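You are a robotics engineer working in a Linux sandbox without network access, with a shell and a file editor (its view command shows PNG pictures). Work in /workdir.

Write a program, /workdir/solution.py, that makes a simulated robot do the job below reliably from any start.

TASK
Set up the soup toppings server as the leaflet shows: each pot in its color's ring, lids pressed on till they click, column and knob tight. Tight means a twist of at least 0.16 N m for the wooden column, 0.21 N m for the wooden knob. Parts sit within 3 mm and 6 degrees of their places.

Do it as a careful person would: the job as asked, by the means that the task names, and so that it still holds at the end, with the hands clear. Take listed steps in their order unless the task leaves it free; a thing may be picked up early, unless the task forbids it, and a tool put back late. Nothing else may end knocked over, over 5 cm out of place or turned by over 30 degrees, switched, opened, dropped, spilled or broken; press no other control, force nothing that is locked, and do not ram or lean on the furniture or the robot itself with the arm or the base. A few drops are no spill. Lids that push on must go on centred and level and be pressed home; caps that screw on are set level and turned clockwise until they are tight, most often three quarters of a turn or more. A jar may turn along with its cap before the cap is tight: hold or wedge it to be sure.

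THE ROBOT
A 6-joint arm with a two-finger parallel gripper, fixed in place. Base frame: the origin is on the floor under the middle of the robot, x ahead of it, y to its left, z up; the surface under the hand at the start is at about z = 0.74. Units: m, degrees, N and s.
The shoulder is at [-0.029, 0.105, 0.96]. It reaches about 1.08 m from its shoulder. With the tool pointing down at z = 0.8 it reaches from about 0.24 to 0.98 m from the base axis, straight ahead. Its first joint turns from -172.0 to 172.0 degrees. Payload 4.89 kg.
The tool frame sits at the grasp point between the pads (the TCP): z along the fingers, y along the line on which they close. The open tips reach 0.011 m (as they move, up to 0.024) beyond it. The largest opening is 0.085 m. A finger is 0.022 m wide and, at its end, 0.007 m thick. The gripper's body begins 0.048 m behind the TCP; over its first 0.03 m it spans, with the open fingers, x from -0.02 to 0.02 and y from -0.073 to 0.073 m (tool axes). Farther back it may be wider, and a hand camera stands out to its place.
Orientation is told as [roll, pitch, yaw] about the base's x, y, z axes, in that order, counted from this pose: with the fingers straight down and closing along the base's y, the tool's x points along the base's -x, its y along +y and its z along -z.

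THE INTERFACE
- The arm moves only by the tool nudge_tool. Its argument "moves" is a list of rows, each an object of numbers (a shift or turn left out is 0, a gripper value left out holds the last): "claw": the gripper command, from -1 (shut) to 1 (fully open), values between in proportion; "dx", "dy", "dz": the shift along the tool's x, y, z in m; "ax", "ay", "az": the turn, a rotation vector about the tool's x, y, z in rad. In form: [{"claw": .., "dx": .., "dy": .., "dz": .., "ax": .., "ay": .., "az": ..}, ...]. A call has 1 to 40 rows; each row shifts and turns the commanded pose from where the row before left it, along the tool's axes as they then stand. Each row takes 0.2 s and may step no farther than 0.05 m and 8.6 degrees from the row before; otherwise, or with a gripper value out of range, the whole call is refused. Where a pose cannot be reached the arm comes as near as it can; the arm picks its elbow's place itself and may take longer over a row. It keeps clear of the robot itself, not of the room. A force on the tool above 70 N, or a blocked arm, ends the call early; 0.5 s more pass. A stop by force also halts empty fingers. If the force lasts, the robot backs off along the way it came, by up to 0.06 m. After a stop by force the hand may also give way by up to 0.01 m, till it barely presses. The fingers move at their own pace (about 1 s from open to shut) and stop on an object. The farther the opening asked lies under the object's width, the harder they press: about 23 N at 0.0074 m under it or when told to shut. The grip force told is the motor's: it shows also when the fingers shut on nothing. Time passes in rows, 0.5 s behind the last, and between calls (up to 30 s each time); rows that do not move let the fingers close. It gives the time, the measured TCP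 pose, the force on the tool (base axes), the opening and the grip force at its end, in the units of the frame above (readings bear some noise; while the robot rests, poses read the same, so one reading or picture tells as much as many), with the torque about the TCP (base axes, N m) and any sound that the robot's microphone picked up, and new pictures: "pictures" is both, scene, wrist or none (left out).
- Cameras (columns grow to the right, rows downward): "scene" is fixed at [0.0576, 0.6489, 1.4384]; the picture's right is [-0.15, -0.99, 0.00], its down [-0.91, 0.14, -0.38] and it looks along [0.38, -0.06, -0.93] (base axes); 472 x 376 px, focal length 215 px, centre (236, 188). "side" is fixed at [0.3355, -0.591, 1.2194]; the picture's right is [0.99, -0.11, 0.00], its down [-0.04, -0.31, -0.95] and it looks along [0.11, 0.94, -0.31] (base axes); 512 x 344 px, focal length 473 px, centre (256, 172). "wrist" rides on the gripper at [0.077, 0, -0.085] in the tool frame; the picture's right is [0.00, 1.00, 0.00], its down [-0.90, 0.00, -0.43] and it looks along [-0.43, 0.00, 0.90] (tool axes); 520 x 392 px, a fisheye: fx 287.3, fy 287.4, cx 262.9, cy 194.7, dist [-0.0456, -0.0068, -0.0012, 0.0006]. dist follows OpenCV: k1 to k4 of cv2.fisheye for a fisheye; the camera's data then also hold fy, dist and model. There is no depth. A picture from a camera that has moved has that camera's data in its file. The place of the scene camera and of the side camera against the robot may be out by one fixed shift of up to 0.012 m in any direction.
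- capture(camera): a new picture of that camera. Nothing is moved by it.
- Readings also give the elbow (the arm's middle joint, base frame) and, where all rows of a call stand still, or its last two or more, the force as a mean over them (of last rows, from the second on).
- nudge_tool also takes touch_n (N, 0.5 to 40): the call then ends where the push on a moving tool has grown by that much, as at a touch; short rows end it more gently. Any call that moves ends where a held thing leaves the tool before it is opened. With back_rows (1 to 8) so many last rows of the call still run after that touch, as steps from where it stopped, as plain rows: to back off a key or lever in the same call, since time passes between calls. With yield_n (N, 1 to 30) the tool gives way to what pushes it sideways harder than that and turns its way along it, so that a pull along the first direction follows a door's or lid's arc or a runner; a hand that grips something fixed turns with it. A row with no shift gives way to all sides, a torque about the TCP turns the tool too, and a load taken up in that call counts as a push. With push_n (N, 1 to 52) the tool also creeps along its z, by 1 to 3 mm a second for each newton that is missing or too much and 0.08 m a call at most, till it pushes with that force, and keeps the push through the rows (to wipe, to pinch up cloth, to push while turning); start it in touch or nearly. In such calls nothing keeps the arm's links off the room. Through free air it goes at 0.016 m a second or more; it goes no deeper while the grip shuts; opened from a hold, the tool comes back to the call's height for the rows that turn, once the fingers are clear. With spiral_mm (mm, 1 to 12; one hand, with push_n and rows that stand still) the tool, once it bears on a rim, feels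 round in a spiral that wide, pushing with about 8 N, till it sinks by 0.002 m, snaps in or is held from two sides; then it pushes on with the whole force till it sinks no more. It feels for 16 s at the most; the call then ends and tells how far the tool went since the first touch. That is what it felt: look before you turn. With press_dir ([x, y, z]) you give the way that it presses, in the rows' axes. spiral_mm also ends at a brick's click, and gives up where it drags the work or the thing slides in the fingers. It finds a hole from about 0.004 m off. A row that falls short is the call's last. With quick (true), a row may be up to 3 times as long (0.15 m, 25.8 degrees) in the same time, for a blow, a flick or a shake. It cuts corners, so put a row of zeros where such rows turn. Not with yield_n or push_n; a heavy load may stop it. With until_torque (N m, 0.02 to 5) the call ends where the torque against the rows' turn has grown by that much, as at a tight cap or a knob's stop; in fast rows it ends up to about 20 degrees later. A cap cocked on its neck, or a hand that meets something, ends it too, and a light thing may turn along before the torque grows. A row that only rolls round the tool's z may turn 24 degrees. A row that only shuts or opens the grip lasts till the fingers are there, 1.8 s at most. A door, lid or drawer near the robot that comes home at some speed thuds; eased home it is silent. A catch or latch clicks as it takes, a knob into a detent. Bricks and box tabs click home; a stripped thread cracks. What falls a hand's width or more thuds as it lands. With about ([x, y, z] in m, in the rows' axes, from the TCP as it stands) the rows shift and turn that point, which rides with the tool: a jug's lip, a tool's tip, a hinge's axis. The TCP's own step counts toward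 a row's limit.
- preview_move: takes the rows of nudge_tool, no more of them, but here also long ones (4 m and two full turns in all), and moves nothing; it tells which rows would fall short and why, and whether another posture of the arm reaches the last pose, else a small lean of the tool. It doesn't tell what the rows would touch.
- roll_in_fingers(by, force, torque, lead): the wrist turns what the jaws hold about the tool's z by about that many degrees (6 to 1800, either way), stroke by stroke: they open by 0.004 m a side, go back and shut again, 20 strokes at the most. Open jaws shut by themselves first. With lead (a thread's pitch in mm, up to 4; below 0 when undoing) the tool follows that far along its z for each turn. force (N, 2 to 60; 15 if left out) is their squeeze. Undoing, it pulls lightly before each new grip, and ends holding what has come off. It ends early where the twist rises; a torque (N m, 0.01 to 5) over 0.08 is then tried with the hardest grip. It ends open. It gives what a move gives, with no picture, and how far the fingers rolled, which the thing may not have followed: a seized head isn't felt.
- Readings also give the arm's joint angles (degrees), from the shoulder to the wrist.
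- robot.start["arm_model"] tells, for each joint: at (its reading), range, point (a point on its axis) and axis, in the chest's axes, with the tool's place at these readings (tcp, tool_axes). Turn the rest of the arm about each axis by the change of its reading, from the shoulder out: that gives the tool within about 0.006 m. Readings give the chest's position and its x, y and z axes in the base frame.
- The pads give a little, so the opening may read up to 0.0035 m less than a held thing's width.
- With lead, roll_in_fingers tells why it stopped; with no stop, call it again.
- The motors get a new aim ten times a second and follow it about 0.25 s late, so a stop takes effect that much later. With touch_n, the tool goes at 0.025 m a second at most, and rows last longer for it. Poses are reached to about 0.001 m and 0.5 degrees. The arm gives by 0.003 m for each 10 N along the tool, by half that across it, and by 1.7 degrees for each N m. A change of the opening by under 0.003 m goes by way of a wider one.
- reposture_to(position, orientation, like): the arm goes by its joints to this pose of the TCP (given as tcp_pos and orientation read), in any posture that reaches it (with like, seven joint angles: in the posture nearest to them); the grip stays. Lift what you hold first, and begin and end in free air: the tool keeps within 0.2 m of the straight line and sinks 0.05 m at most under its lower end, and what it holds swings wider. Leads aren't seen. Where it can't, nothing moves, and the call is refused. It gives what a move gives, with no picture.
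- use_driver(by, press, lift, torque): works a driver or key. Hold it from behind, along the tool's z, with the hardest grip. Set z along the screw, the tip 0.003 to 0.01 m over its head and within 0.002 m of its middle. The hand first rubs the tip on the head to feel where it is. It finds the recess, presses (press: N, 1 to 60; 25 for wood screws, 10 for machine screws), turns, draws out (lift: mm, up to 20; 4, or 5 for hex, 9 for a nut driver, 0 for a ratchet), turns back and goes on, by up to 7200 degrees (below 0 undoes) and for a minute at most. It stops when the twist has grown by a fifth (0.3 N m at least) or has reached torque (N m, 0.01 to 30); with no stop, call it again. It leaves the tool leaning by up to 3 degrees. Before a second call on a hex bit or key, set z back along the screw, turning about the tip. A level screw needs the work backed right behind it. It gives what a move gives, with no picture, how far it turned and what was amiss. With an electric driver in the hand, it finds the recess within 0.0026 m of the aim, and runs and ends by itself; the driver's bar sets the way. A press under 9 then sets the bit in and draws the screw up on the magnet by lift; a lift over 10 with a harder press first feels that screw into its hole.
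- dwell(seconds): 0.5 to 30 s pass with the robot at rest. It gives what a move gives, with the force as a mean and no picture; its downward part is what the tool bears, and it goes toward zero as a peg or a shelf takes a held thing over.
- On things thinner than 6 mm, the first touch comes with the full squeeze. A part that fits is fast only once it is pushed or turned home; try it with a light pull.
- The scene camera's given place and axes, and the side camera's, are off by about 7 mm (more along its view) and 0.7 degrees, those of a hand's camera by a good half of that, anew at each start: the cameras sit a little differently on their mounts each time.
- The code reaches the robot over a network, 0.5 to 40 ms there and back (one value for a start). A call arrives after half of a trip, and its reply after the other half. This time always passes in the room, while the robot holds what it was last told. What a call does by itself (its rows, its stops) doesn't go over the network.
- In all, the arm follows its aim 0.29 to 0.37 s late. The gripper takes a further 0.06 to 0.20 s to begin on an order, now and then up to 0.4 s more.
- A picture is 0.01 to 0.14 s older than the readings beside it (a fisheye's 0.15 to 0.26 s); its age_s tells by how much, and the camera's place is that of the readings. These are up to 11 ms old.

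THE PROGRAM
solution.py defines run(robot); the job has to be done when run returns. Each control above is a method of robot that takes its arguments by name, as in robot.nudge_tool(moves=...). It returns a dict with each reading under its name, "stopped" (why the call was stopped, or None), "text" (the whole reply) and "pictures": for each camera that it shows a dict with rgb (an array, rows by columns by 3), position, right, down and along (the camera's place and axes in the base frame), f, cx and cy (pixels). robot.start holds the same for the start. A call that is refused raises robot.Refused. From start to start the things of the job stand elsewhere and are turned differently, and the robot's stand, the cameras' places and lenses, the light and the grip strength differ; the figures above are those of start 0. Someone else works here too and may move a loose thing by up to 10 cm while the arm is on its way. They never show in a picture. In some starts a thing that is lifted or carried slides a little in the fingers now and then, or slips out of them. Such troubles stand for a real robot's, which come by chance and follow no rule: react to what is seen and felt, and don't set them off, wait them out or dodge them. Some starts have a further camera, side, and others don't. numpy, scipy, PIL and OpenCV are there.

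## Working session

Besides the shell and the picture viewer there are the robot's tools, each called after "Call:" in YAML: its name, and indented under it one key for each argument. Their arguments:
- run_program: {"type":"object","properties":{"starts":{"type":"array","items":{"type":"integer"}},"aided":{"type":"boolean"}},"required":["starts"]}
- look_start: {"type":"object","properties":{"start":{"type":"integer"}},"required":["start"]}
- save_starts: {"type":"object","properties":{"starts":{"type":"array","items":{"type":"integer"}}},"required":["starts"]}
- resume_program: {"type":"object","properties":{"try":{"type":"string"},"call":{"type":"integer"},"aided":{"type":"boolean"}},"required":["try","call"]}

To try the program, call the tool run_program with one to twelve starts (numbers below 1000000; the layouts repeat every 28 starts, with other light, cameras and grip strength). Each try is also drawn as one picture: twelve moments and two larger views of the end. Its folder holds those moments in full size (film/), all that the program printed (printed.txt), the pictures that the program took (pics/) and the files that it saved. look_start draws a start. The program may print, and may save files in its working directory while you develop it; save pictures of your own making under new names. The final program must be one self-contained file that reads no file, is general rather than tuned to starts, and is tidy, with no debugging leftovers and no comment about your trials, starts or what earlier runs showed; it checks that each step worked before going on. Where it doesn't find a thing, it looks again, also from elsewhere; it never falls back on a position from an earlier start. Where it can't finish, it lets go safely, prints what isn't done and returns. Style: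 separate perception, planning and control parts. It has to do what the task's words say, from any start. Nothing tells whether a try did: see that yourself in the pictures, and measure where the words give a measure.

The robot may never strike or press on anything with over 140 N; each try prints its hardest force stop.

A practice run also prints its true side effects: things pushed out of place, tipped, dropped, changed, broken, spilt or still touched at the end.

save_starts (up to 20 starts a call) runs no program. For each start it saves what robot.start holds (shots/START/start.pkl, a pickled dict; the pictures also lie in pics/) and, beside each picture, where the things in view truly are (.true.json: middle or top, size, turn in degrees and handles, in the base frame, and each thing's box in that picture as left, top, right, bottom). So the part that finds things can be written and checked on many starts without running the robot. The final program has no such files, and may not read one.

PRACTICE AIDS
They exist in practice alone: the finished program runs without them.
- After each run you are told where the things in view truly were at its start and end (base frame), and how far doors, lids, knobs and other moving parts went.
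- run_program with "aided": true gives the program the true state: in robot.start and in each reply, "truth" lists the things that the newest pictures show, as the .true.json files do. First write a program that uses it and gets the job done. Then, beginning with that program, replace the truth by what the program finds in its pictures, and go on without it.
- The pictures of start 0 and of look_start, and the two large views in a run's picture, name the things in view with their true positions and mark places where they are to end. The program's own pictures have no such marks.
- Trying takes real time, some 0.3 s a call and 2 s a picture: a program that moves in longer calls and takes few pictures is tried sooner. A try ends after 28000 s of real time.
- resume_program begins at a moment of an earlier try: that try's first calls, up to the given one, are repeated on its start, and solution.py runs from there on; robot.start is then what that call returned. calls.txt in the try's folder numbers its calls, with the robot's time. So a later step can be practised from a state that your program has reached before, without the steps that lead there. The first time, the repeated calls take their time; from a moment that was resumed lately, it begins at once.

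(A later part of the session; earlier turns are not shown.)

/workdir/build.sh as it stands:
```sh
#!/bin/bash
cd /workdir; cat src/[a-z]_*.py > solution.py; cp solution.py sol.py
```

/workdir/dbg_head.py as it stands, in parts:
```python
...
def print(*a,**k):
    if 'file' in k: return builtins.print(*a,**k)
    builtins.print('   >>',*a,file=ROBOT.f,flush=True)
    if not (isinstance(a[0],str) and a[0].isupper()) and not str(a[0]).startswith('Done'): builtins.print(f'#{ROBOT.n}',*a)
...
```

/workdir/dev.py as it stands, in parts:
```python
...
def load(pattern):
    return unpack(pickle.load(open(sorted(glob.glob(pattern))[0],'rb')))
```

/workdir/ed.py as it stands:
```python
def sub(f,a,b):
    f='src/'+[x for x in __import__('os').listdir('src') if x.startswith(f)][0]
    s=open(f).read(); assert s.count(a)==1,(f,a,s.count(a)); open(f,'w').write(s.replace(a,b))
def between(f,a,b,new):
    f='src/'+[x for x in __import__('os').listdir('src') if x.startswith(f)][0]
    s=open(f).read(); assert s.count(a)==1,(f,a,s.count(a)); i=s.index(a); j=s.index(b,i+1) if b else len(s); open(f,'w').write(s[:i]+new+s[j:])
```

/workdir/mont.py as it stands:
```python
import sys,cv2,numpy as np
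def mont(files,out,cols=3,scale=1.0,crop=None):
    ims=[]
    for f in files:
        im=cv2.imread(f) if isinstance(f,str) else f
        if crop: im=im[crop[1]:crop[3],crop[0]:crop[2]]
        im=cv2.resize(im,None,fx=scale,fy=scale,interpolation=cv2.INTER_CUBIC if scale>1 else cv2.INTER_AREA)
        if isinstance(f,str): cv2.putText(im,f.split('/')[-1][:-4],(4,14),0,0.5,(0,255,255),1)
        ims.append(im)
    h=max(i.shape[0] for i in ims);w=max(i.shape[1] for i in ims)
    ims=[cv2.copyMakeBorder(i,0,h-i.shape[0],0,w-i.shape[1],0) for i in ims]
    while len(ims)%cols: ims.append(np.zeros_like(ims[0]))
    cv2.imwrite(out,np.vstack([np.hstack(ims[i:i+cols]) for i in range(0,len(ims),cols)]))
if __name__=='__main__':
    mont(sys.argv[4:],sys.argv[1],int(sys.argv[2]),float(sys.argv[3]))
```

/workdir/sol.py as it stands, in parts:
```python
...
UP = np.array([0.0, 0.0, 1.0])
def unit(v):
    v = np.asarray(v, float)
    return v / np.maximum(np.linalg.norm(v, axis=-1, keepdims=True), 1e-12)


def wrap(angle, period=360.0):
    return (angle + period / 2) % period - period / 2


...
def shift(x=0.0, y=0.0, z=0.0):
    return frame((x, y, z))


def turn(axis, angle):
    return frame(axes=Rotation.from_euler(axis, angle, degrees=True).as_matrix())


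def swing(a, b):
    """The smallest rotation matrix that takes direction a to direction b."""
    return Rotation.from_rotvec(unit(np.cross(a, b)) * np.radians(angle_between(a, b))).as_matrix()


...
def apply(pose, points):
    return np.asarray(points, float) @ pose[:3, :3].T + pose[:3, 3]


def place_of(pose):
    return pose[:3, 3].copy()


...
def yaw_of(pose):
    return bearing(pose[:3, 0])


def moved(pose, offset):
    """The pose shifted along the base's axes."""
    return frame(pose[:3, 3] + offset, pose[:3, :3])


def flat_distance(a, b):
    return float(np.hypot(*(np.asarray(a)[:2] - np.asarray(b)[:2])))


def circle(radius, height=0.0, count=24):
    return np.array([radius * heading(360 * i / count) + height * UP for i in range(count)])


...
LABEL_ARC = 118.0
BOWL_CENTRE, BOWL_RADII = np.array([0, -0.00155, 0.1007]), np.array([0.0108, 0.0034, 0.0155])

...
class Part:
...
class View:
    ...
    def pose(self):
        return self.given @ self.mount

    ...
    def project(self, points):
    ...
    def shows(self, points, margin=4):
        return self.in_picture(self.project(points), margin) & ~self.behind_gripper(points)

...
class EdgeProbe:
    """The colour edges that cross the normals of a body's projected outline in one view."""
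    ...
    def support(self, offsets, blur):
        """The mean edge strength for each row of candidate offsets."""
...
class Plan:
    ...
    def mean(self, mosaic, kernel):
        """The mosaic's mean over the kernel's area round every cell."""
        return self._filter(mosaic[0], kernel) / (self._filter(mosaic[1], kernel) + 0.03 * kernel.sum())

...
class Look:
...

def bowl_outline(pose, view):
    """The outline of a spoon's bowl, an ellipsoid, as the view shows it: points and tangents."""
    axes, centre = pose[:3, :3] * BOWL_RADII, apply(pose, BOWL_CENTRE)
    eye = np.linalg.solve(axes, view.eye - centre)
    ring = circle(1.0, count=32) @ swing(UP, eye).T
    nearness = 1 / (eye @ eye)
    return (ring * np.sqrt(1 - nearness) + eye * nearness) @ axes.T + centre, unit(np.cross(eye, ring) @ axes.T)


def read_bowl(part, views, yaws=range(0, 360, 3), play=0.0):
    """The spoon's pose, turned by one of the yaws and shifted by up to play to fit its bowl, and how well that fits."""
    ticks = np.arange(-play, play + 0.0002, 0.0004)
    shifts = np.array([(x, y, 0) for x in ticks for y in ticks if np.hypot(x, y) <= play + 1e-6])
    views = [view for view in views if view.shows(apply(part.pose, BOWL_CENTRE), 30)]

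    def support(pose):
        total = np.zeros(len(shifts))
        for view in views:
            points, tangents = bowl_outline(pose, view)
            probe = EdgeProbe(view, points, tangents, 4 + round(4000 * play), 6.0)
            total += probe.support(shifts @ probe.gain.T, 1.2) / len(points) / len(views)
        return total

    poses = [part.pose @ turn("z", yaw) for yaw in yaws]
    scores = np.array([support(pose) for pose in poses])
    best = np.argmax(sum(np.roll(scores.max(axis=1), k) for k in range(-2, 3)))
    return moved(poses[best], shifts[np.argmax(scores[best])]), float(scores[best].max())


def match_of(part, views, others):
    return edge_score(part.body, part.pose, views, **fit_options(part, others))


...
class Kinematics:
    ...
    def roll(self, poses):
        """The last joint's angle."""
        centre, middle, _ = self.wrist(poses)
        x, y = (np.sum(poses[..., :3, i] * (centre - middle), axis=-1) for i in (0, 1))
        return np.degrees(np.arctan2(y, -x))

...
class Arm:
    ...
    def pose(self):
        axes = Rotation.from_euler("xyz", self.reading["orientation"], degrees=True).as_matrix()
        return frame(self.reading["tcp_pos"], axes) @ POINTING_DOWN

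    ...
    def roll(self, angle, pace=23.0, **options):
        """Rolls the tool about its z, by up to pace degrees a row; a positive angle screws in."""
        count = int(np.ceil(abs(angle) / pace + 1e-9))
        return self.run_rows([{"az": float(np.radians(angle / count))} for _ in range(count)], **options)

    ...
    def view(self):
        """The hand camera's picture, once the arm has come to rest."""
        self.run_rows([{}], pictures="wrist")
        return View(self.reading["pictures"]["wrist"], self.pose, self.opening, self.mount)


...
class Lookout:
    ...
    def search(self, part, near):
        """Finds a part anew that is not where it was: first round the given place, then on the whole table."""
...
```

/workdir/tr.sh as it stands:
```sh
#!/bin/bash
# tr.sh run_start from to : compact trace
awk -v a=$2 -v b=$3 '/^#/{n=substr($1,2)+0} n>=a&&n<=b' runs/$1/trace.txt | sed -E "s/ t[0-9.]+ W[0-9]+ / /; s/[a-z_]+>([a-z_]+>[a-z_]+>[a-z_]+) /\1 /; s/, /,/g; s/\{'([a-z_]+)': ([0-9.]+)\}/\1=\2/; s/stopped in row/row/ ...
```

View /workdir/v/b3.png

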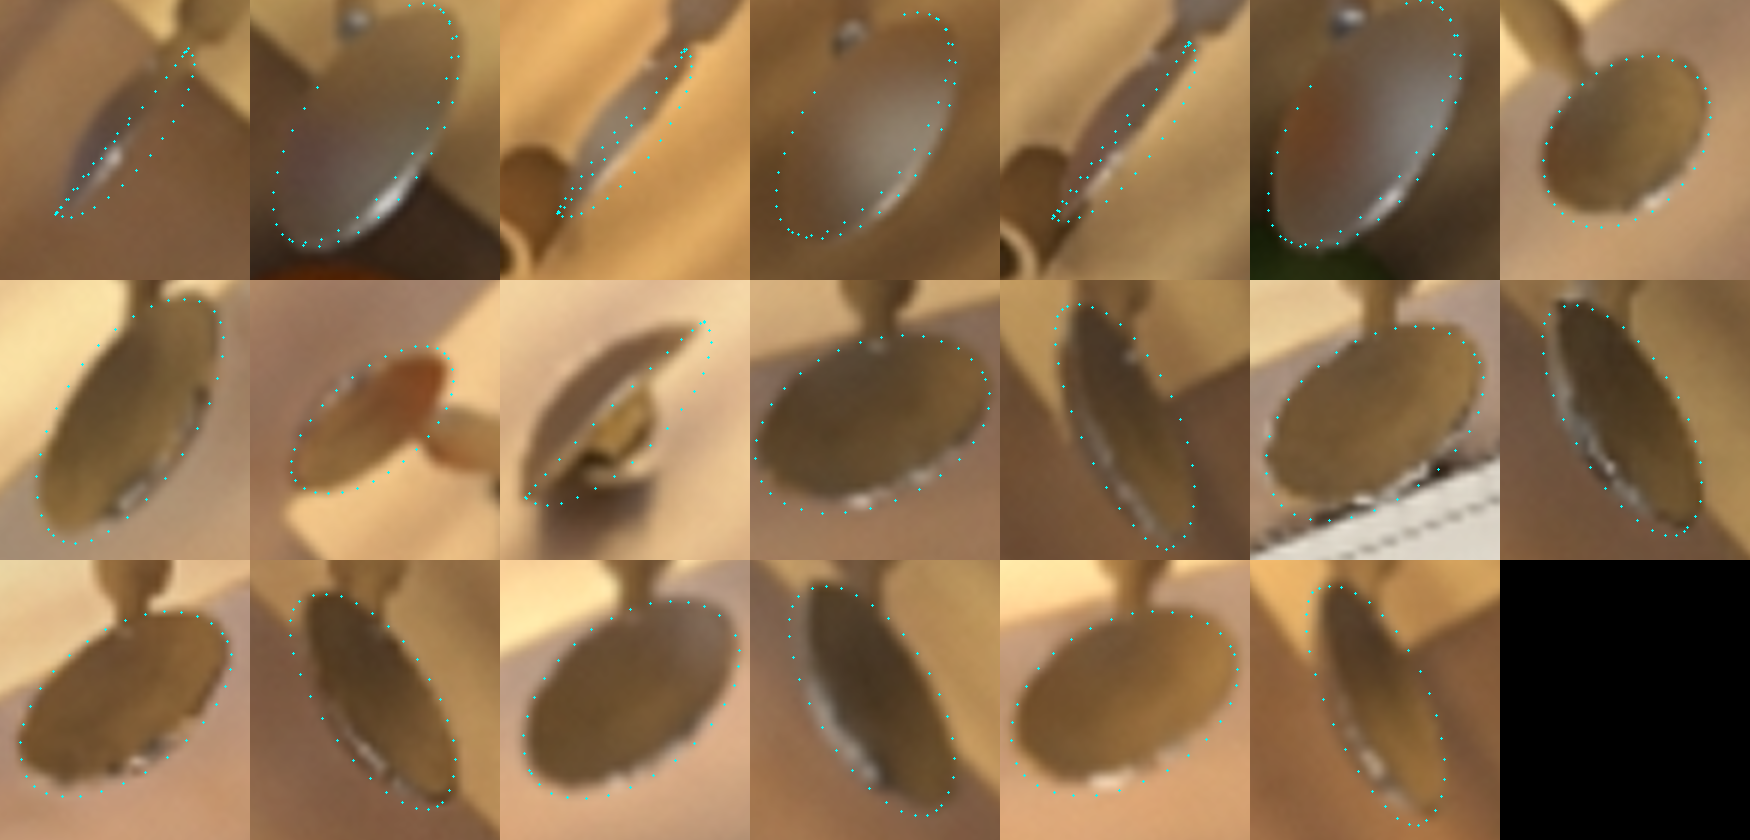

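```bash
cd /workdir; cat > t_b4.py <<'E'
from dev import *
import sol, re
from scipy.optimize import minimize
def outline(pose,view,C,R):
    axes, centre = pose[:3, :3] * R, apply(pose, C)
    eye = np.linalg.solve(axes, view.eye - centre)
    ring = circle(1.0, count=48) @ swing(UP, eye).T
    back = ring[ring[:,1]>0]
    rim = circle(1.0,count=48)[:,[0,2,1]]
    rim = rim[((rim@eye>0)|(eye[1]<0))]
    pts=np.r_[back,rim]; tan=np.r_[np.cross(eye,back),np.cross([0,1,0],rim)]
    k=pts[:,2]>-0.95
    return pts[k]@axes.T+centre, unit(tan[k]@axes.T)
data=[(f,p,load(f)[1]) for f,p in pickle.load(open('v/spoon_poses.pkl','rb'))]
ticks=np.arange(-.0008,.0009,.0004); shifts=np.array([(x,y,0) for x in ticks for y in ticks])
def score(x):
    C,R=np.array([0,x[0],x[1]])/1000,np.array(x[2:5])/1000
    tot=0
    for f,p,views in data:
        t=0
        for v in views:
            q,tg=outline(p,v,C,R); pr=EdgeProbe(v,q,tg,5,6.); t=t+pr.support(shifts@pr.gain.T,1.0)/len(q)/2
        tot+=t.max()
    return tot/len(data)
x=np.array([-1.6,100.7,11,4.2,15.5])
for step in (.6,.3,.15):
  for it in range(2):
    for i in range(5):
        c=[x+np.eye(5)[i]*k*step for k in (-2,-1,0,1,2)]
        sc=[score(y) for y in c]; x=c[int(np.argmax(sc))]
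    print(x,max(sc))
C,R=np.array([0,x[0],x[1]])/1000,np.array(x[2:5])/1000
ims=[]
for f,p,views in data[:48:3]:
    for v in views:
        sc=6
        im=cv2.resize(v.rgb[:,:,::-1],None,fx=sc,fy=sc,interpolation=cv2.INTER_CUBIC)
        q,_=outline(p,v,C,R)
        uv=(v.project(q)+.5)*sc-.5
        for u in uv: cv2.circle(im,(int(u[0]),int(u[1])),1,(255,255,0),-1)
        c=uv.mean(0); M=np.float32([[1,0,int(125-c[0])],[0,1,int(140-c[1])]])
        ims.append(cv2.warpAffine(im,M,(250,280)))
mont(ims[:14],'v/b3.png',7)
E
time python3 t_b4.py
```

```text
[ -2.2 100.1  11.    4.2  14.9] 0.6205063294972183
[ -2.2 100.1  11.    4.2  14.9] 0.6205063294972183
[ -2.2 100.4  11.    4.2  14.9] 0.6207927416754329
[ -2.2 100.4  11.    4.2  14.9] 0.6207927416754329
[ -2.35 100.25  11.     4.05  14.9 ] 0.6220572836200695
[ -2.35 100.25  11.     4.05  14.9 ] 0.6220572836200695
real	0m41.707s
user	0m41.507s
sys	0m0.572s
```

View /workdir/v/b3.png

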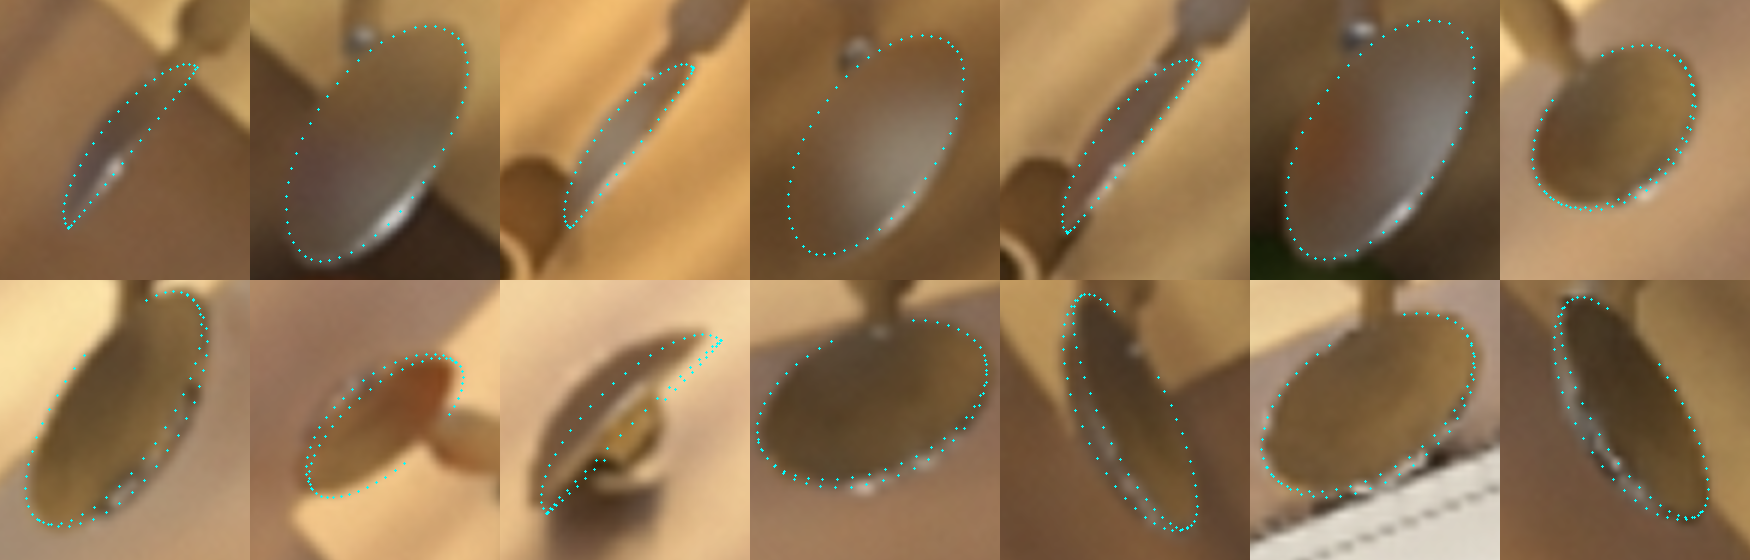

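```bash
cd /workdir; python3 - <<'E'
from ed import *
sub('c_','np.array([0, -0.00155, 0.1007]), np.array([0.0108, 0.0034, 0.0155])','np.array([0, -0.0023, 0.1003]), np.array([0.011, 0.0041, 0.015])')
between('e_','def bowl_outline','def match_of','''def bowl_outline(pose, view):
    """The outline of a spoon's bowl, half an ellipsoid that is open toward -y: points and tangents."""
    axes, centre = pose[:3, :3] * BOWL_RADII, apply(pose, BOWL_CENTRE)
    eye = np.linalg.solve(axes, view.eye - centre)
    back, rim = circle(1.0, count=48) @ swing(UP, eye).T, circle(1.0, count=48)[:, [0, 2, 1]]
    back, rim = back[back[:, 1] > 0], rim[(rim @ eye > 0) | (eye[1] < 0)]
    return np.r_[back, rim] @ axes.T + centre, unit(np.r_[np.cross(eye, back), np.cross((0, 1, 0), rim)] @ axes.T)


def read_bowl(part, views, play):
    """The spoon's pose, turned about its handle and shifted by up to play to fit its bowl, and how well that fits."""
    ticks = np.arange(-play, play + 0.0001, 0.0003)
    shifts = np.array([(x, y, 0) for x in ticks for y in ticks if np.hypot(x, y) <= play + 1e-6])
    views = [view for view in views if view.shows(apply(part.pose, BOWL_CENTRE), 30)]

    def support(pose):
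        total = np.zeros(len(shifts))
        for view in views:
            points, tangents = bowl_outline(pose, view)
            probe = EdgeProbe(view, points, tangents, 4 + round(4000 * play), 6.0)
            total += probe.support(shifts @ probe.gain.T, 1.0) / len(points) / len(views)
        return total

    poses = [part.pose @ turn("z", yaw) for yaw in range(0, 360, 2)]
    scores = np.array([support(pose) for pose in poses])
    best = np.argmax(sum(np.roll(scores.max(axis=1), k) for k in range(-2, 3)))
    return moved(poses[best], shifts[np.argmax(scores[best])]), float(scores[best].max())


''')
E
./build.sh; cat > t_b5.py <<'E'
from dev import *
data=[(f,p,load(f)[1]) for f,p in pickle.load(open('v/spoon_poses.pkl','rb'))]
for play in (0,0.0009):
    out=[]
    for f,p,views in data:
        q,m=read_bowl(Part('spoon',p@turn('z',37)),views,play); out.append(f'{wrap(yaw_of(q)-yaw_of(p)):.0f}/{m:.2f}')
    print(play,' '.join(out))
for s in (13,20,21,25,26):
    out=[]
    for f in sorted(glob.glob(f'runs/017_start{s}/d*_bowl.pkl')):
        spoon,seat,views=load(f)
        q,m=read_bowl(Part('spoon',seat),views,0.0027); out.append(f'{f[-13:-9]}:{wrap(yaw_of(q)-yaw_of(seat)):.0f}/{m:.2f}/{1000*flat_distance(place_of(q),place_of(seat)):.1f}')
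    print(s,' '.join(out))
E
time python3 t_b5.py
```

```text
0 -1/0.39 1/0.42 1/0.56 1/0.43 3/0.49 1/0.43 1/0.53 -1/0.77 -1/0.67 -3/0.69 1/0.48 1/0.41 -9/0.30 -1/0.58 -1/0.71 -1/0.56 -1/0.61 -1/0.71 -3/0.65 -1/0.69 -1/0.64 -1/0.70 -1/0.67 -1/0.63 -1/0.71 -1/0.71 -1/0.71 -1/0.57
0.0009 1/0.41 1/0.44 1/0.57 -1/0.45 1/0.54 1/0.47 1/0.53 1/0.79 1/0.73 -1/0.76 -1/0.51 -1/0.43 -1/0.41 -1/0.60 -1/0.71 -1/0.60 -1/0.64 -1/0.71 -1/0.69 -1/0.69 -1/0.71 -1/0.75 -1/0.71 -1/0.68 -1/0.73 -1/0.74 -1/0.72 1/0.64
13 0647:4/0.45/0.9 0655:4/0.47/0.7 0681:2/0.51/1.2 0709:4/0.41/0.9
20 0737:2/0.49/0.6 0745:4/0.53/0.6 0753:2/0.52/1.7 0761:2/0.48/0.4 0787:4/0.47/0.7 0799:2/0.45/1.5 0812:-8/0.45/1.1 0835:0/0.46/2.3
21 0799:-2/0.44/0.7 0807:-4/0.56/0.7 0833:2/0.50/1.5 0845:-4/0.49/0.8
25 0675:2/0.50/0.4 0683:2/0.49/0.6 0711:0/0.45/0.4 0724:-6/0.41/0.0 0754:0/0.41/0.8
26 1031:0/0.52/0.9 1039:0/0.51/0.9 1047:0/0.49/0.9 1055:2/0.49/0.6 1114:2/0.32/0.6 1143:6/0.47/2.2
real	2m28.883s
user	2m28.595s
sys	0m0.437s
```

```bash
cd /workdir; cat > t_b6.py <<'E'
from dev import *
for s in (13,21,26):
    out=[]
    for f in sorted(glob.glob(f'runs/017_start{s}/d*_bowl.pkl'))[1:4]:
        spoon,seat,views=load(f)
        for d in (shift(y=.011),shift(y=-.011),shift(z=.006),shift(z=.028)):
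            q,m=read_bowl(Part('spoon',seat@d),views,0.0024); out.append(f'{m:.2f}')
        out.append('|')
    print(s,' '.join(out))
E
time python3 t_b6.py; grep -h "SEATED spoon" runs/017_start*/trace.txt | cut -c14- | tr '\n' ';'
```

```text
13 0.22 0.29 0.41 0.24 | 0.17 0.31 0.43 0.26 | 0.23 0.37 0.36 0.29 |
21 0.21 0.25 0.45 0.24 | 0.25 0.31 0.43 0.37 | 0.26 0.27 0.43 0.30 |
26 0.26 0.31 0.44 0.29 | 0.28 0.30 0.43 0.27 | 0.29 0.26 0.41 0.26 |
spoon [-0.4 -4.5 -0. ] 0.31;spoon [-0.7 -4.7  0.8] 0.36;spoon [ 0.6  0.1 -0. ] 0.35;spoon [-1.7 -0.5 -0.2] 0.46;spoon [-0.3 -0.6 -0. ] 0.33;spoon [-1.3 -0.4  0. ] 0.41;spoon [-0.5  1.5  0. ] 0.54;spoon [-0.6  0.2 -0. ] 0.6;spoon [-0.9  1.1  0. ] 0.44;spoon [-0.  0.  0.] 0.57;spoon [0.  1.  0.1] 0.8;spoon [-0.3 -0.3 -0. ] 0.33;spoon [-0.4 -0.5 -0. ] 0.38;spoon [-0.1  0.5  0.2] 0.48;spoon [ 0.1 -0.4 -0. ] 0.62;spoon [-0.2  0.2  0. ] 0.34;spoon [ 1.1  0.1 -0.3] 0.52;spoon [0.1 0.6 0. ] 0.45;spoon [ 0.9  0.9 -0.1] 0.29;spoon [ 1.8 -3.3 -0.9] 0.33;spoon [ 1.9 -3.5 -0. ] 0.35;spoon [-0.4  1.2  0. ] 0.39;spoon [-2.  -0.  -0.7] 0.51;spoon [-0.2 -0.4 -0. ] 0.41;spoon [-1.8  0.5  0. ] 0.33;spoon [-0.3 -0.7 -0. ] 0.27;spoon [-0.7 -0.2  0.1] 0.31;spoon [-0.3  4.2 -0. ] 0.07;spoon [-0.8 -0.4  0.1] 0.35;spoon [-0.1  1.1  0. ] 0.44;spoon [ 0.1  0.3 -0. ] 0.35;spoon [-0.3  0.3  0. ] 0.4;spoon [-1.5 -1.  -0. ] 0.27;spoon [-6.1  1.1 -0.3] 0.33;spoon [-6.   1.  -0.2] 0.36;spoon [-1.3 -0.2 -0. ] 0.5;spoon [-0.6  0.5 -0. ] 0.54;spoon [1.4 0.9 0.5] 0.41;
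real	1m42.767s
user	1m39.917s
sys	0m0.183s
```

```bash
cd /workdir; for s in 13 25 26; do awk '/screw_down>roll|tighten>roll|tighten>twist|TIGHT/' runs/017_start$s/trace.txt | python3 -c "
import sys,re
out=[];cur=[]
for l in sys.stdin:
    if 'TIGHT' in l: out.append(l.strip()[3:]+'\n'); continue
    t=float(re.search(r'T\[[^,]*,[^,]*, ([-0-9.]+)\]',l).group(1))
    if 'screw_down>roll' in l: out.append('S%s:%d'%(re.search(r' r(\d+)',l).group(1),t*100)+('!' if 'stopped' in l else ''))
    elif 'roll' in l: out.append(('R' if 'until' in l else '|')+'%d'%(t*100))
    else: out.append(',%d'%(t*100))
print(''.join(o if o[0] in ',|' else ' '+o for o in out))
"; done; grep -h "grasp_force\|grip force" runs/017_start26/calls.txt | head -2; head -c 600 runs/017_start26/calls.txt
```

```text
 S15:3 S15:3 S15:-1 S15:4 S15:-25! R-25|20,15,16,16,18|17,11,10,11,10|17,7,7,8,5|24,24,27,25,15 TIGHT column 0.235 -0.005
 S15:4 S15:2 S15:3 S15:3 S15:-4 S15:5 S15:-8! R-8|17|26,11,9,11,10|22,17,11,8,10|24,15,10,11,11|28,18,9,12,9|36,17,13,11,10|31,19,11,11,13|32,16,13,11,10|46,25,16,11,9|47,28,23,14,12|48,30,19,15,15|49,26,21,15,16|57,36,24,20,16 TIGHT knob 0.318 -0.01

 S15:2 S15:3 S15:-2 S15:3 S15:-16! R-24|23,23,25,20,20 TIGHT column 0.222 0.0
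 S15:4 S15:2 S15:5 S15:1 S15:5 S15:1 S15:-7! R-19|23,13,8,7,8|26,11,10,8,1|28,13,11,7,8|23,16,10,10,9|31,15,13,6,9|31,16,10,10,12|27,17,15,8,8|28,20,16,10,8|34,24,16,13,9|40,24,12,9,12|35,24,18,11,13|42,26,17,15,11|39,31,20,13,14|37,21,15,15,11|26,21,10,16,8|33,20,16,15,12|28,18,14,11,12|27,21,15,8,13|21,15,13,16,7|18|13|10|9|19|30,20,17,10,14|33,23,18,24,20|36,23,21,16,13|35,22,18,13,13|30,19,21,11,12|31 TIGHT knob 0.241 -0.005

 S15:7 S15:2 S15:2 S15:2 S15:-8! R-16|16,15,17,13,9|21,16,14,15,14|23,13,16,16,17|23,19,21,21,11|25,19,22,17,19|30,20,25,21,21 TIGHT column 0.249 -0.015
 S15:2 S15:2 S15:3 S15:2 S15:1 S15:3 S15:-11! R-21|22,13,9,10,8|27,14,7,8,8|24,21,10,10,9|14|16|32,17,12,7,7|36,22,13,11,11|32,16,14,12,9|33,21,12,11,7|38,22,15,13,12|42,21,16,11,10|32,22,17,13,11|28,17,14,13,12|27,19,14,7,11|26,13,14,11,10|22,15,12,12,12|14|19|13|10|7|17|28,20,14,13,11|31,24,17,13,13|26,18,14,15,12|26,18,16,15,10|28,17,15,13,11|27,16,13,12,10|25,16,11,15,13|21 TIGHT knob 0.2 0.0
 S15:-25! R-24|26,16,14,11,12|28,18,15,12,13|28,23,13,14,11|28,23,17,11,11|32,23,16,12,12|37,27,18,18,15|30,24,19,17,9|27,19,15,8,12|25,16,18,12,14|25,19,16,15,11|14|16|15|12|6|9|24,20,15,12,16|28,25,22,18,14|41,27,20,16,14|31,25,20,17,18|32,23,18,12,13|25,14,14,13,13|25,21,14,15,14|21,20,18,12,14|19|18|13|9|10|21 TIGHT knob 0.246 -0.01

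1 1.8 s nudge_tool
2 4.6 s nudge_tool
3 5.5 s nudge_tool
4 8.2 s nudge_tool
5 9.0 s nudge_tool
6 11.3 s nudge_tool
7 12.1 s nudge_tool
8 14.4 s nudge_tool
9 15.2 s nudge_tool
10 17.6 s nudge_tool
11 18.5 s nudge_tool
12 20.7 s nudge_tool
13 21.6 s nudge_tool
14 24.8 s nudge_tool
15 25.7 s nudge_tool
16 27.9 s nudge_tool
17 28.8 s nudge_tool
18 31.0 s nudge_tool
19 31.9 s nudge_tool
20 34.1 s nudge_tool
21 35.0 s nudge_tool
22 37.4 s nudge_tool
23 38.3 s nudge_tool
24 45.3 s nudge_tool
25 46.2 s nudge_tool
26 48.6 s nudge_tool
27 49.5 s nudge_tool
28 51.9 s nudge_tool
29 52.8 s nudge_tool
30 54
```

```bash
cd /workdir; grep -n "left the tool\|slipped" runs/01[4-7]_start*/trace.txt | cut -c1-260; n=$(grep "left the tool" runs/017_start17/trace.txt | head -1 | sed -E 's/^#([0-9]+).*/\1/'); ./tr.sh 017_start17 $((n-4)) $((n+14)) 170
```

```text
runs/014_start0/trace.txt:374:#307 t612.5 set_in>press_lid>withdraw>move r5  [0.475, 0.6047, 0.8496] [0.4, -0.1, 40.5] F[-0.2, -0.7, 1.1] T[-0.01, -0.01, -0.02] w0.0394  stopped in row 4: the held thing left the tool 
runs/014_start0/trace.txt:375:   >> The lid slipped out of the fingers; looking for it.
runs/015_start21/trace.txt:541:#476 t731.0 W1267 pick_up>take>lift>move r4  [0.557, 0.5643, 0.9326] [-37.7, 0.2, 26.7] F[0.1, 0.8, -0.3] T[-0.02, 0.03, 0.03] w0.0  stopped in row 4: the held thing left the tool 
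runs/015_start21/trace.txt:542:   >> The dish slipped out of the fingers; looking for it.
runs/017_start17/trace.txt:324:#257 t555.3 W977 hover>look_from>travel>move r16  [0.4948, 0.355, 0.8562] [3.2, 6.2, -18.4] F[0.4, 0.6, 0.0] T[-0.01, -0.03, -0.02] w0.0001  stopped in row 9: the held thing left the tool 
runs/017_start17/trace.txt:325:   >> The lid slipped out of the fingers; looking for it.
runs/017_start17/trace.txt:460:#384 t737.7 W1233 set_in>press_home>withdraw>move r5  [0.3245, 0.5956, 0.8539] [-0.2, -0.1, -54.6] F[-0.5, -0.8, -0.4] T[0.03, -0.01, 0.02] w0.043  stopped in row 4: the held thing left the tool 
runs/017_start17/trace.txt:558:#462 t893.1 W1425 set_in>press_home>withdraw>move r5  [0.3253, 0.5931, 0.8496] [0.1, 0.2, -84.5] F[0.3, 0.7, -0.1] T[-0.06, 0.02, 0.02] w0.0516  stopped in row 4: the held thing left the tool 
runs/017_start2/trace.txt:353:#280 t592.5 W1044 hover>look_from>travel>move r11  [0.7288, 0.1538, 0.8573] [0.7, -0.4, -45.4] F[-0.8, 0.1, 1.4] T[-0.05, -0.04, -0.01] w0.0  stopped in row 8: the held thing left the tool 
runs/017_start2/trace.txt:354:   >> The lid slipped out of the fingers; looking for it.
runs/017_start2/trace.txt:668:#562 t1533.5 W2740 hover>look_from>travel>move r12  [0.6426, 0.0017, 0.9193] [0.0, 2.2, 34.0] F[0.0, 0.4, 0.4] T[0.0, 0.0, 0.0] w0.0  stopped in row 12: the held thing left the tool thud
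runs/017_start2/trace.txt:669:   >> The hand could not be taken clear: the part slipped out of the fingers.
runs/017_start23/trace.txt:576:   >> The column slipped out of the fingers; looking for it.
#253 grasp>settle>slide touch_n=4 [0.62,0.1781,0.7659] [-1.0,12.6,-49.7] F[-0.2,0.3,-0.3] T[0.03,0.01,-0.01] w0.0734 
#254 take>grasp>set_opening [0.62,0.1782,0.7662] [-1.0,12.6,-49.7] F[0.07,-0.08,0.25] T[0.0,0.0,0.0] w0.0576 
#255 take>lift [0.6197,0.1782,0.8021] [-1.0,12.6,-49.7] F[0.3,0.3,0.5] T[0.0,-0.03,-0.01] w0.0576 
#256 look_from>travel [0.6197,0.1781,0.8543] [-1.0,12.6,-49.6] F[0.2,-0.2,-0.8] T[-0.01,0.0,-0.04] w0.0576 
#257 look_from>travel [0.4948,0.355,0.8562] [3.2,6.2,-18.4] F[0.4,0.6,0.0] T[-0.01,-0.03,-0.02] w0.0001 row 9: the held thing left the tool 
 >> The lid slipped out of the fingers; looking for it.
#258 look_from>travel [0.4791,0.3536,0.959] [0.2,0.3,-6.0] F[-0.7,-0.2,0.0] T[0.01,-0.02,-0.02] w0.0849 
#259 look_at>look_from>view [0.4791,0.3536,0.9591] [0.2,0.3,-6.1] F[0.34,-0.15,-0.03] T[0.02,-0.02,0.0] w0.0849 PIC 
#260 look_from>travel [0.4861,0.3504,1.0] [0.0,5.1,39.4] F[0.0,0.4,-0.4] T[-0.03,0.0,0.01] w0.0849 
#261 look_at>look_from>view [0.4861,0.3504,0.9999] [0.0,5.1,39.3] F[0.47,0.3,-0.13] T[-0.02,0.03,-0.01] w0.0849 PIC 
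#262 look_from>travel [0.493,0.3362,0.9604] [-0.3,0.3,84.5] F[0.2,0.2,-0.2] T[0.01,-0.01,0.0] w0.0849 
#263 look_at>look_from>view [0.4931,0.3363,0.9605] [-0.3,0.3,84.5] F[-0.14,0.02,0.2] T[-0.01,0.0,0.01] w0.0849 PIC 
#264 look_from>travel [0.4444,0.3137,0.9311] [0.4,-15.1,39.0] F[0.3,1.2,0.4] T[0.01,0.0,-0.01] w0.0849 
#265 look_at>look_from>view [0.4444,0.3137,0.931] [0.4,-15.0,39.1] F[0.13,0.11,0.05] T[-0.01,0.02,0.03] w0.0849 PIC 
 >> DETECT lid 1 ['[0.598 0.345 0.741] t0 m0.51']
 >> GRIP lid cost 2.7 pitch 0 open 0.073 turn 80
#266 look_from>travel [0.5975,0.4143,0.8711] [-0.3,-0.2,-0.2] F[0.4,-1.2,-0.1] T[0.01,0.0,-0.04] w0.0731 
#267 inspect>look_from>view [0.5973,0.4142,0.8711] [-0.3,-0.3,-0.2] F[-0.11,-0.13,-0.08] T[0.01,-0.02,-0.01] w0.0731 PIC 
#268 look_from>travel [0.5986,0.3466,0.8307] [0.0,0.2,-0.1] F[0.3,0.1,-0.5] T[-0.02,0.01,-0.01] w0.0731 
#269 inspect>look_from>view [0.5985,0.3466,0.8306] [0.0,0.2,-0.1] F[0.03,0.24,-0.03] T[0.0,0.0,0.03] w0.0731 PIC 
 >> EXAMINE lid [0.5978 0.3454 0.7406] [-2. -2. 4.8] t7 m0.41
 >> GRIP lid cost 3.5 pitch 8 open 0.073 turn 60
#270 grasp>travel [0.598,0.3449,0.837] [0.7,-0.9,50.3] F[0.2,-0.6,-0.2] T[-0.02,0.02,0.06] w0.0731 
#271 take>grasp touch_n=3 [0.5983,0.346,0.7715] [0.7,-0.9,50.2] F[0.1,0.4,0.5] T[0.02,0.0,0.01] w0.0731 
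```

```bash
cd /workdir; cat src/g_kinematics.py; ls runs/017_start17 | grep -E "d02[5-9]"; cat > t_f1.py <<'E'
from dev import *
part,views,scene=load('runs/017_start17/d0269_examine.pkl')
vs,sc,wo=load('runs/017_start17/d0265_detect_lid.pkl')
p=shift(.5978,.3454,.74)@shift(z=.0097)@turn('x',180)
ims=[]
for v in views+vs[:2]:
    c=v.project(place_of(p)); s=4
    im=cv2.resize(v.rgb[:,:,::-1],None,fx=s,fy=s,interpolation=cv2.INTER_CUBIC)
    ims.append(cv2.warpAffine(im,np.float32([[1,0,220-c[0]*s],[0,1,220-c[1]*s]]),(440,440)))
mont(ims,'v/f1.png',4)
E
python3 t_f1.py
```

```text
# ======================================================================================
# Planning: reach
# ======================================================================================

POINTING_DOWN = frame(axes=np.diag([-1.0, 1.0, -1.0]))


def tool_pose(position, yaw, pitch=0.0, roll=0.0):
    """A tool pose that points down, then leans about its own y (pitch) and x (roll).

    With pitch 0 the hand camera stands behind the TCP and looks along the yaw.
    """
    return frame(position) @ turn("z", yaw) @ POINTING_DOWN @ turn("y", pitch) @ turn("x", roll)


class Kinematics:
    """The arm's build, taken from the robot's own model. The methods take one pose or an array of them."""

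    def __init__(self, start):
        model = start["arm_model"]
        chest = frame(start["chest position"], np.array(start["chest axes"]).T)
        points, axes = apply(chest, model["point"]), np.array(model["axis"]) @ chest[:3, :3].T
        across = axes[1]
        self.origin = np.r_[points[0, :2], points[1, 2]]
        self.length = sum(np.linalg.norm(np.cross(points[b] - points[a], across)) for a, b in ((1, 3), (3, 4)))
        self.offset = (points[5] - self.origin) @ across
        self.side = (points[5] - points[4]) @ across
        self.link = abs((points[6] - points[5]) @ axes[5])
        self.hand = (apply(chest, model["tcp"]) - points[5]) @ axes[6]
        self.roll_limit = min(np.abs(model["range"][6])) - 8

    def wrist(self, poses):
        """The wrist's three joints, from the hand back to the forearm."""
        z = poses[..., :3, 2]
        centre = poses[..., :3, 3] - self.hand * z
        x, y, _ = np.moveaxis(centre - self.origin, -1, 0)
        pan = np.arctan2(y, x) - np.arcsin(self.offset / np.maximum(np.hypot(x, y), abs(self.offset)))
        across = np.stack([-np.sin(pan), np.cos(pan), 0 * pan], axis=-1)
        middle = centre - self.link * unit(np.cross(z, across))
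        return centre, middle, middle - self.side * across

    def roll(self, poses):
        """The last joint's angle."""
        centre, middle, _ = self.wrist(poses)
        x, y = (np.sum(poses[..., :3, i] * (centre - middle), axis=-1) for i in (0, 1))
        return np.degrees(np.arctan2(y, -x))

    def spare(self, poses):
        """How far the arm is from being stretched out or folded."""
        span = np.sqrt(np.sum((self.wrist(poses)[2] - self.origin) ** 2, axis=-1) - (self.offset - self.side) ** 2)
        return np.minimum(self.length - span, span - 0.2)

    def reaches(self, poses, spare=0.012):
        return (self.spare(poses) >= spare) & (np.abs(self.roll(poses)) <= self.roll_limit)

    def drawn_in(self, pose, by=0.0):
        """The pose drawn toward the robot by so much, and farther till it is within reach; the roll stays."""
        inward = unit((self.origin - place_of(pose)) * (1, 1, 0))
        poses = (moved(pose, (by + extra) * inward) for extra in np.arange(0, 0.3, 0.01))
        near = next((p for p in poses if self.spare(p) >= 0.012), pose)
        return near @ turn("z", wrap(self.roll(pose) - self.roll(near)))

    def line(self, a, b, step, twist):
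        """The poses from a to b in even steps, with the wrist rolling the way that its joint allows."""
        span, rolls = place_of(b) - place_of(a), (self.roll(a), self.roll(b))
        lean = Rotation.from_matrix(swing(a[:3, 2], b[:3, 2])).as_rotvec()
        count = int(np.ceil(max(np.linalg.norm(span) / step, 1)))
        count = max(count, int(np.hypot(rolls[1] - rolls[0], np.degrees(np.linalg.norm(lean))) / twist))
        while True:
            shares = np.linspace(0, 1, count + 1)[:, None]
            poses = np.tile(a, (count + 1, 1, 1))
            poses[:, :3, 3] += shares * span
            poses[:, :3, :3] = Rotation.from_rotvec(shares * lean).as_matrix() @ a[:3, :3]
            missing = np.radians(np.linspace(*rolls, count + 1) - self.roll(poses))
            poses[:, :3, :3] = poses[:, :3, :3] @ Rotation.from_rotvec(missing[:, None] * UP).as_matrix()
            turns = Rotation.from_matrix(poses[:, :3, :3])
            if np.degrees((turns[:-1].inv() * turns[1:]).magnitude().max()) <= twist:
                return poses
            count += 1
d0265_detect_lid.pkl
d0269_examine.pkl
d0277_hold.pkl
```

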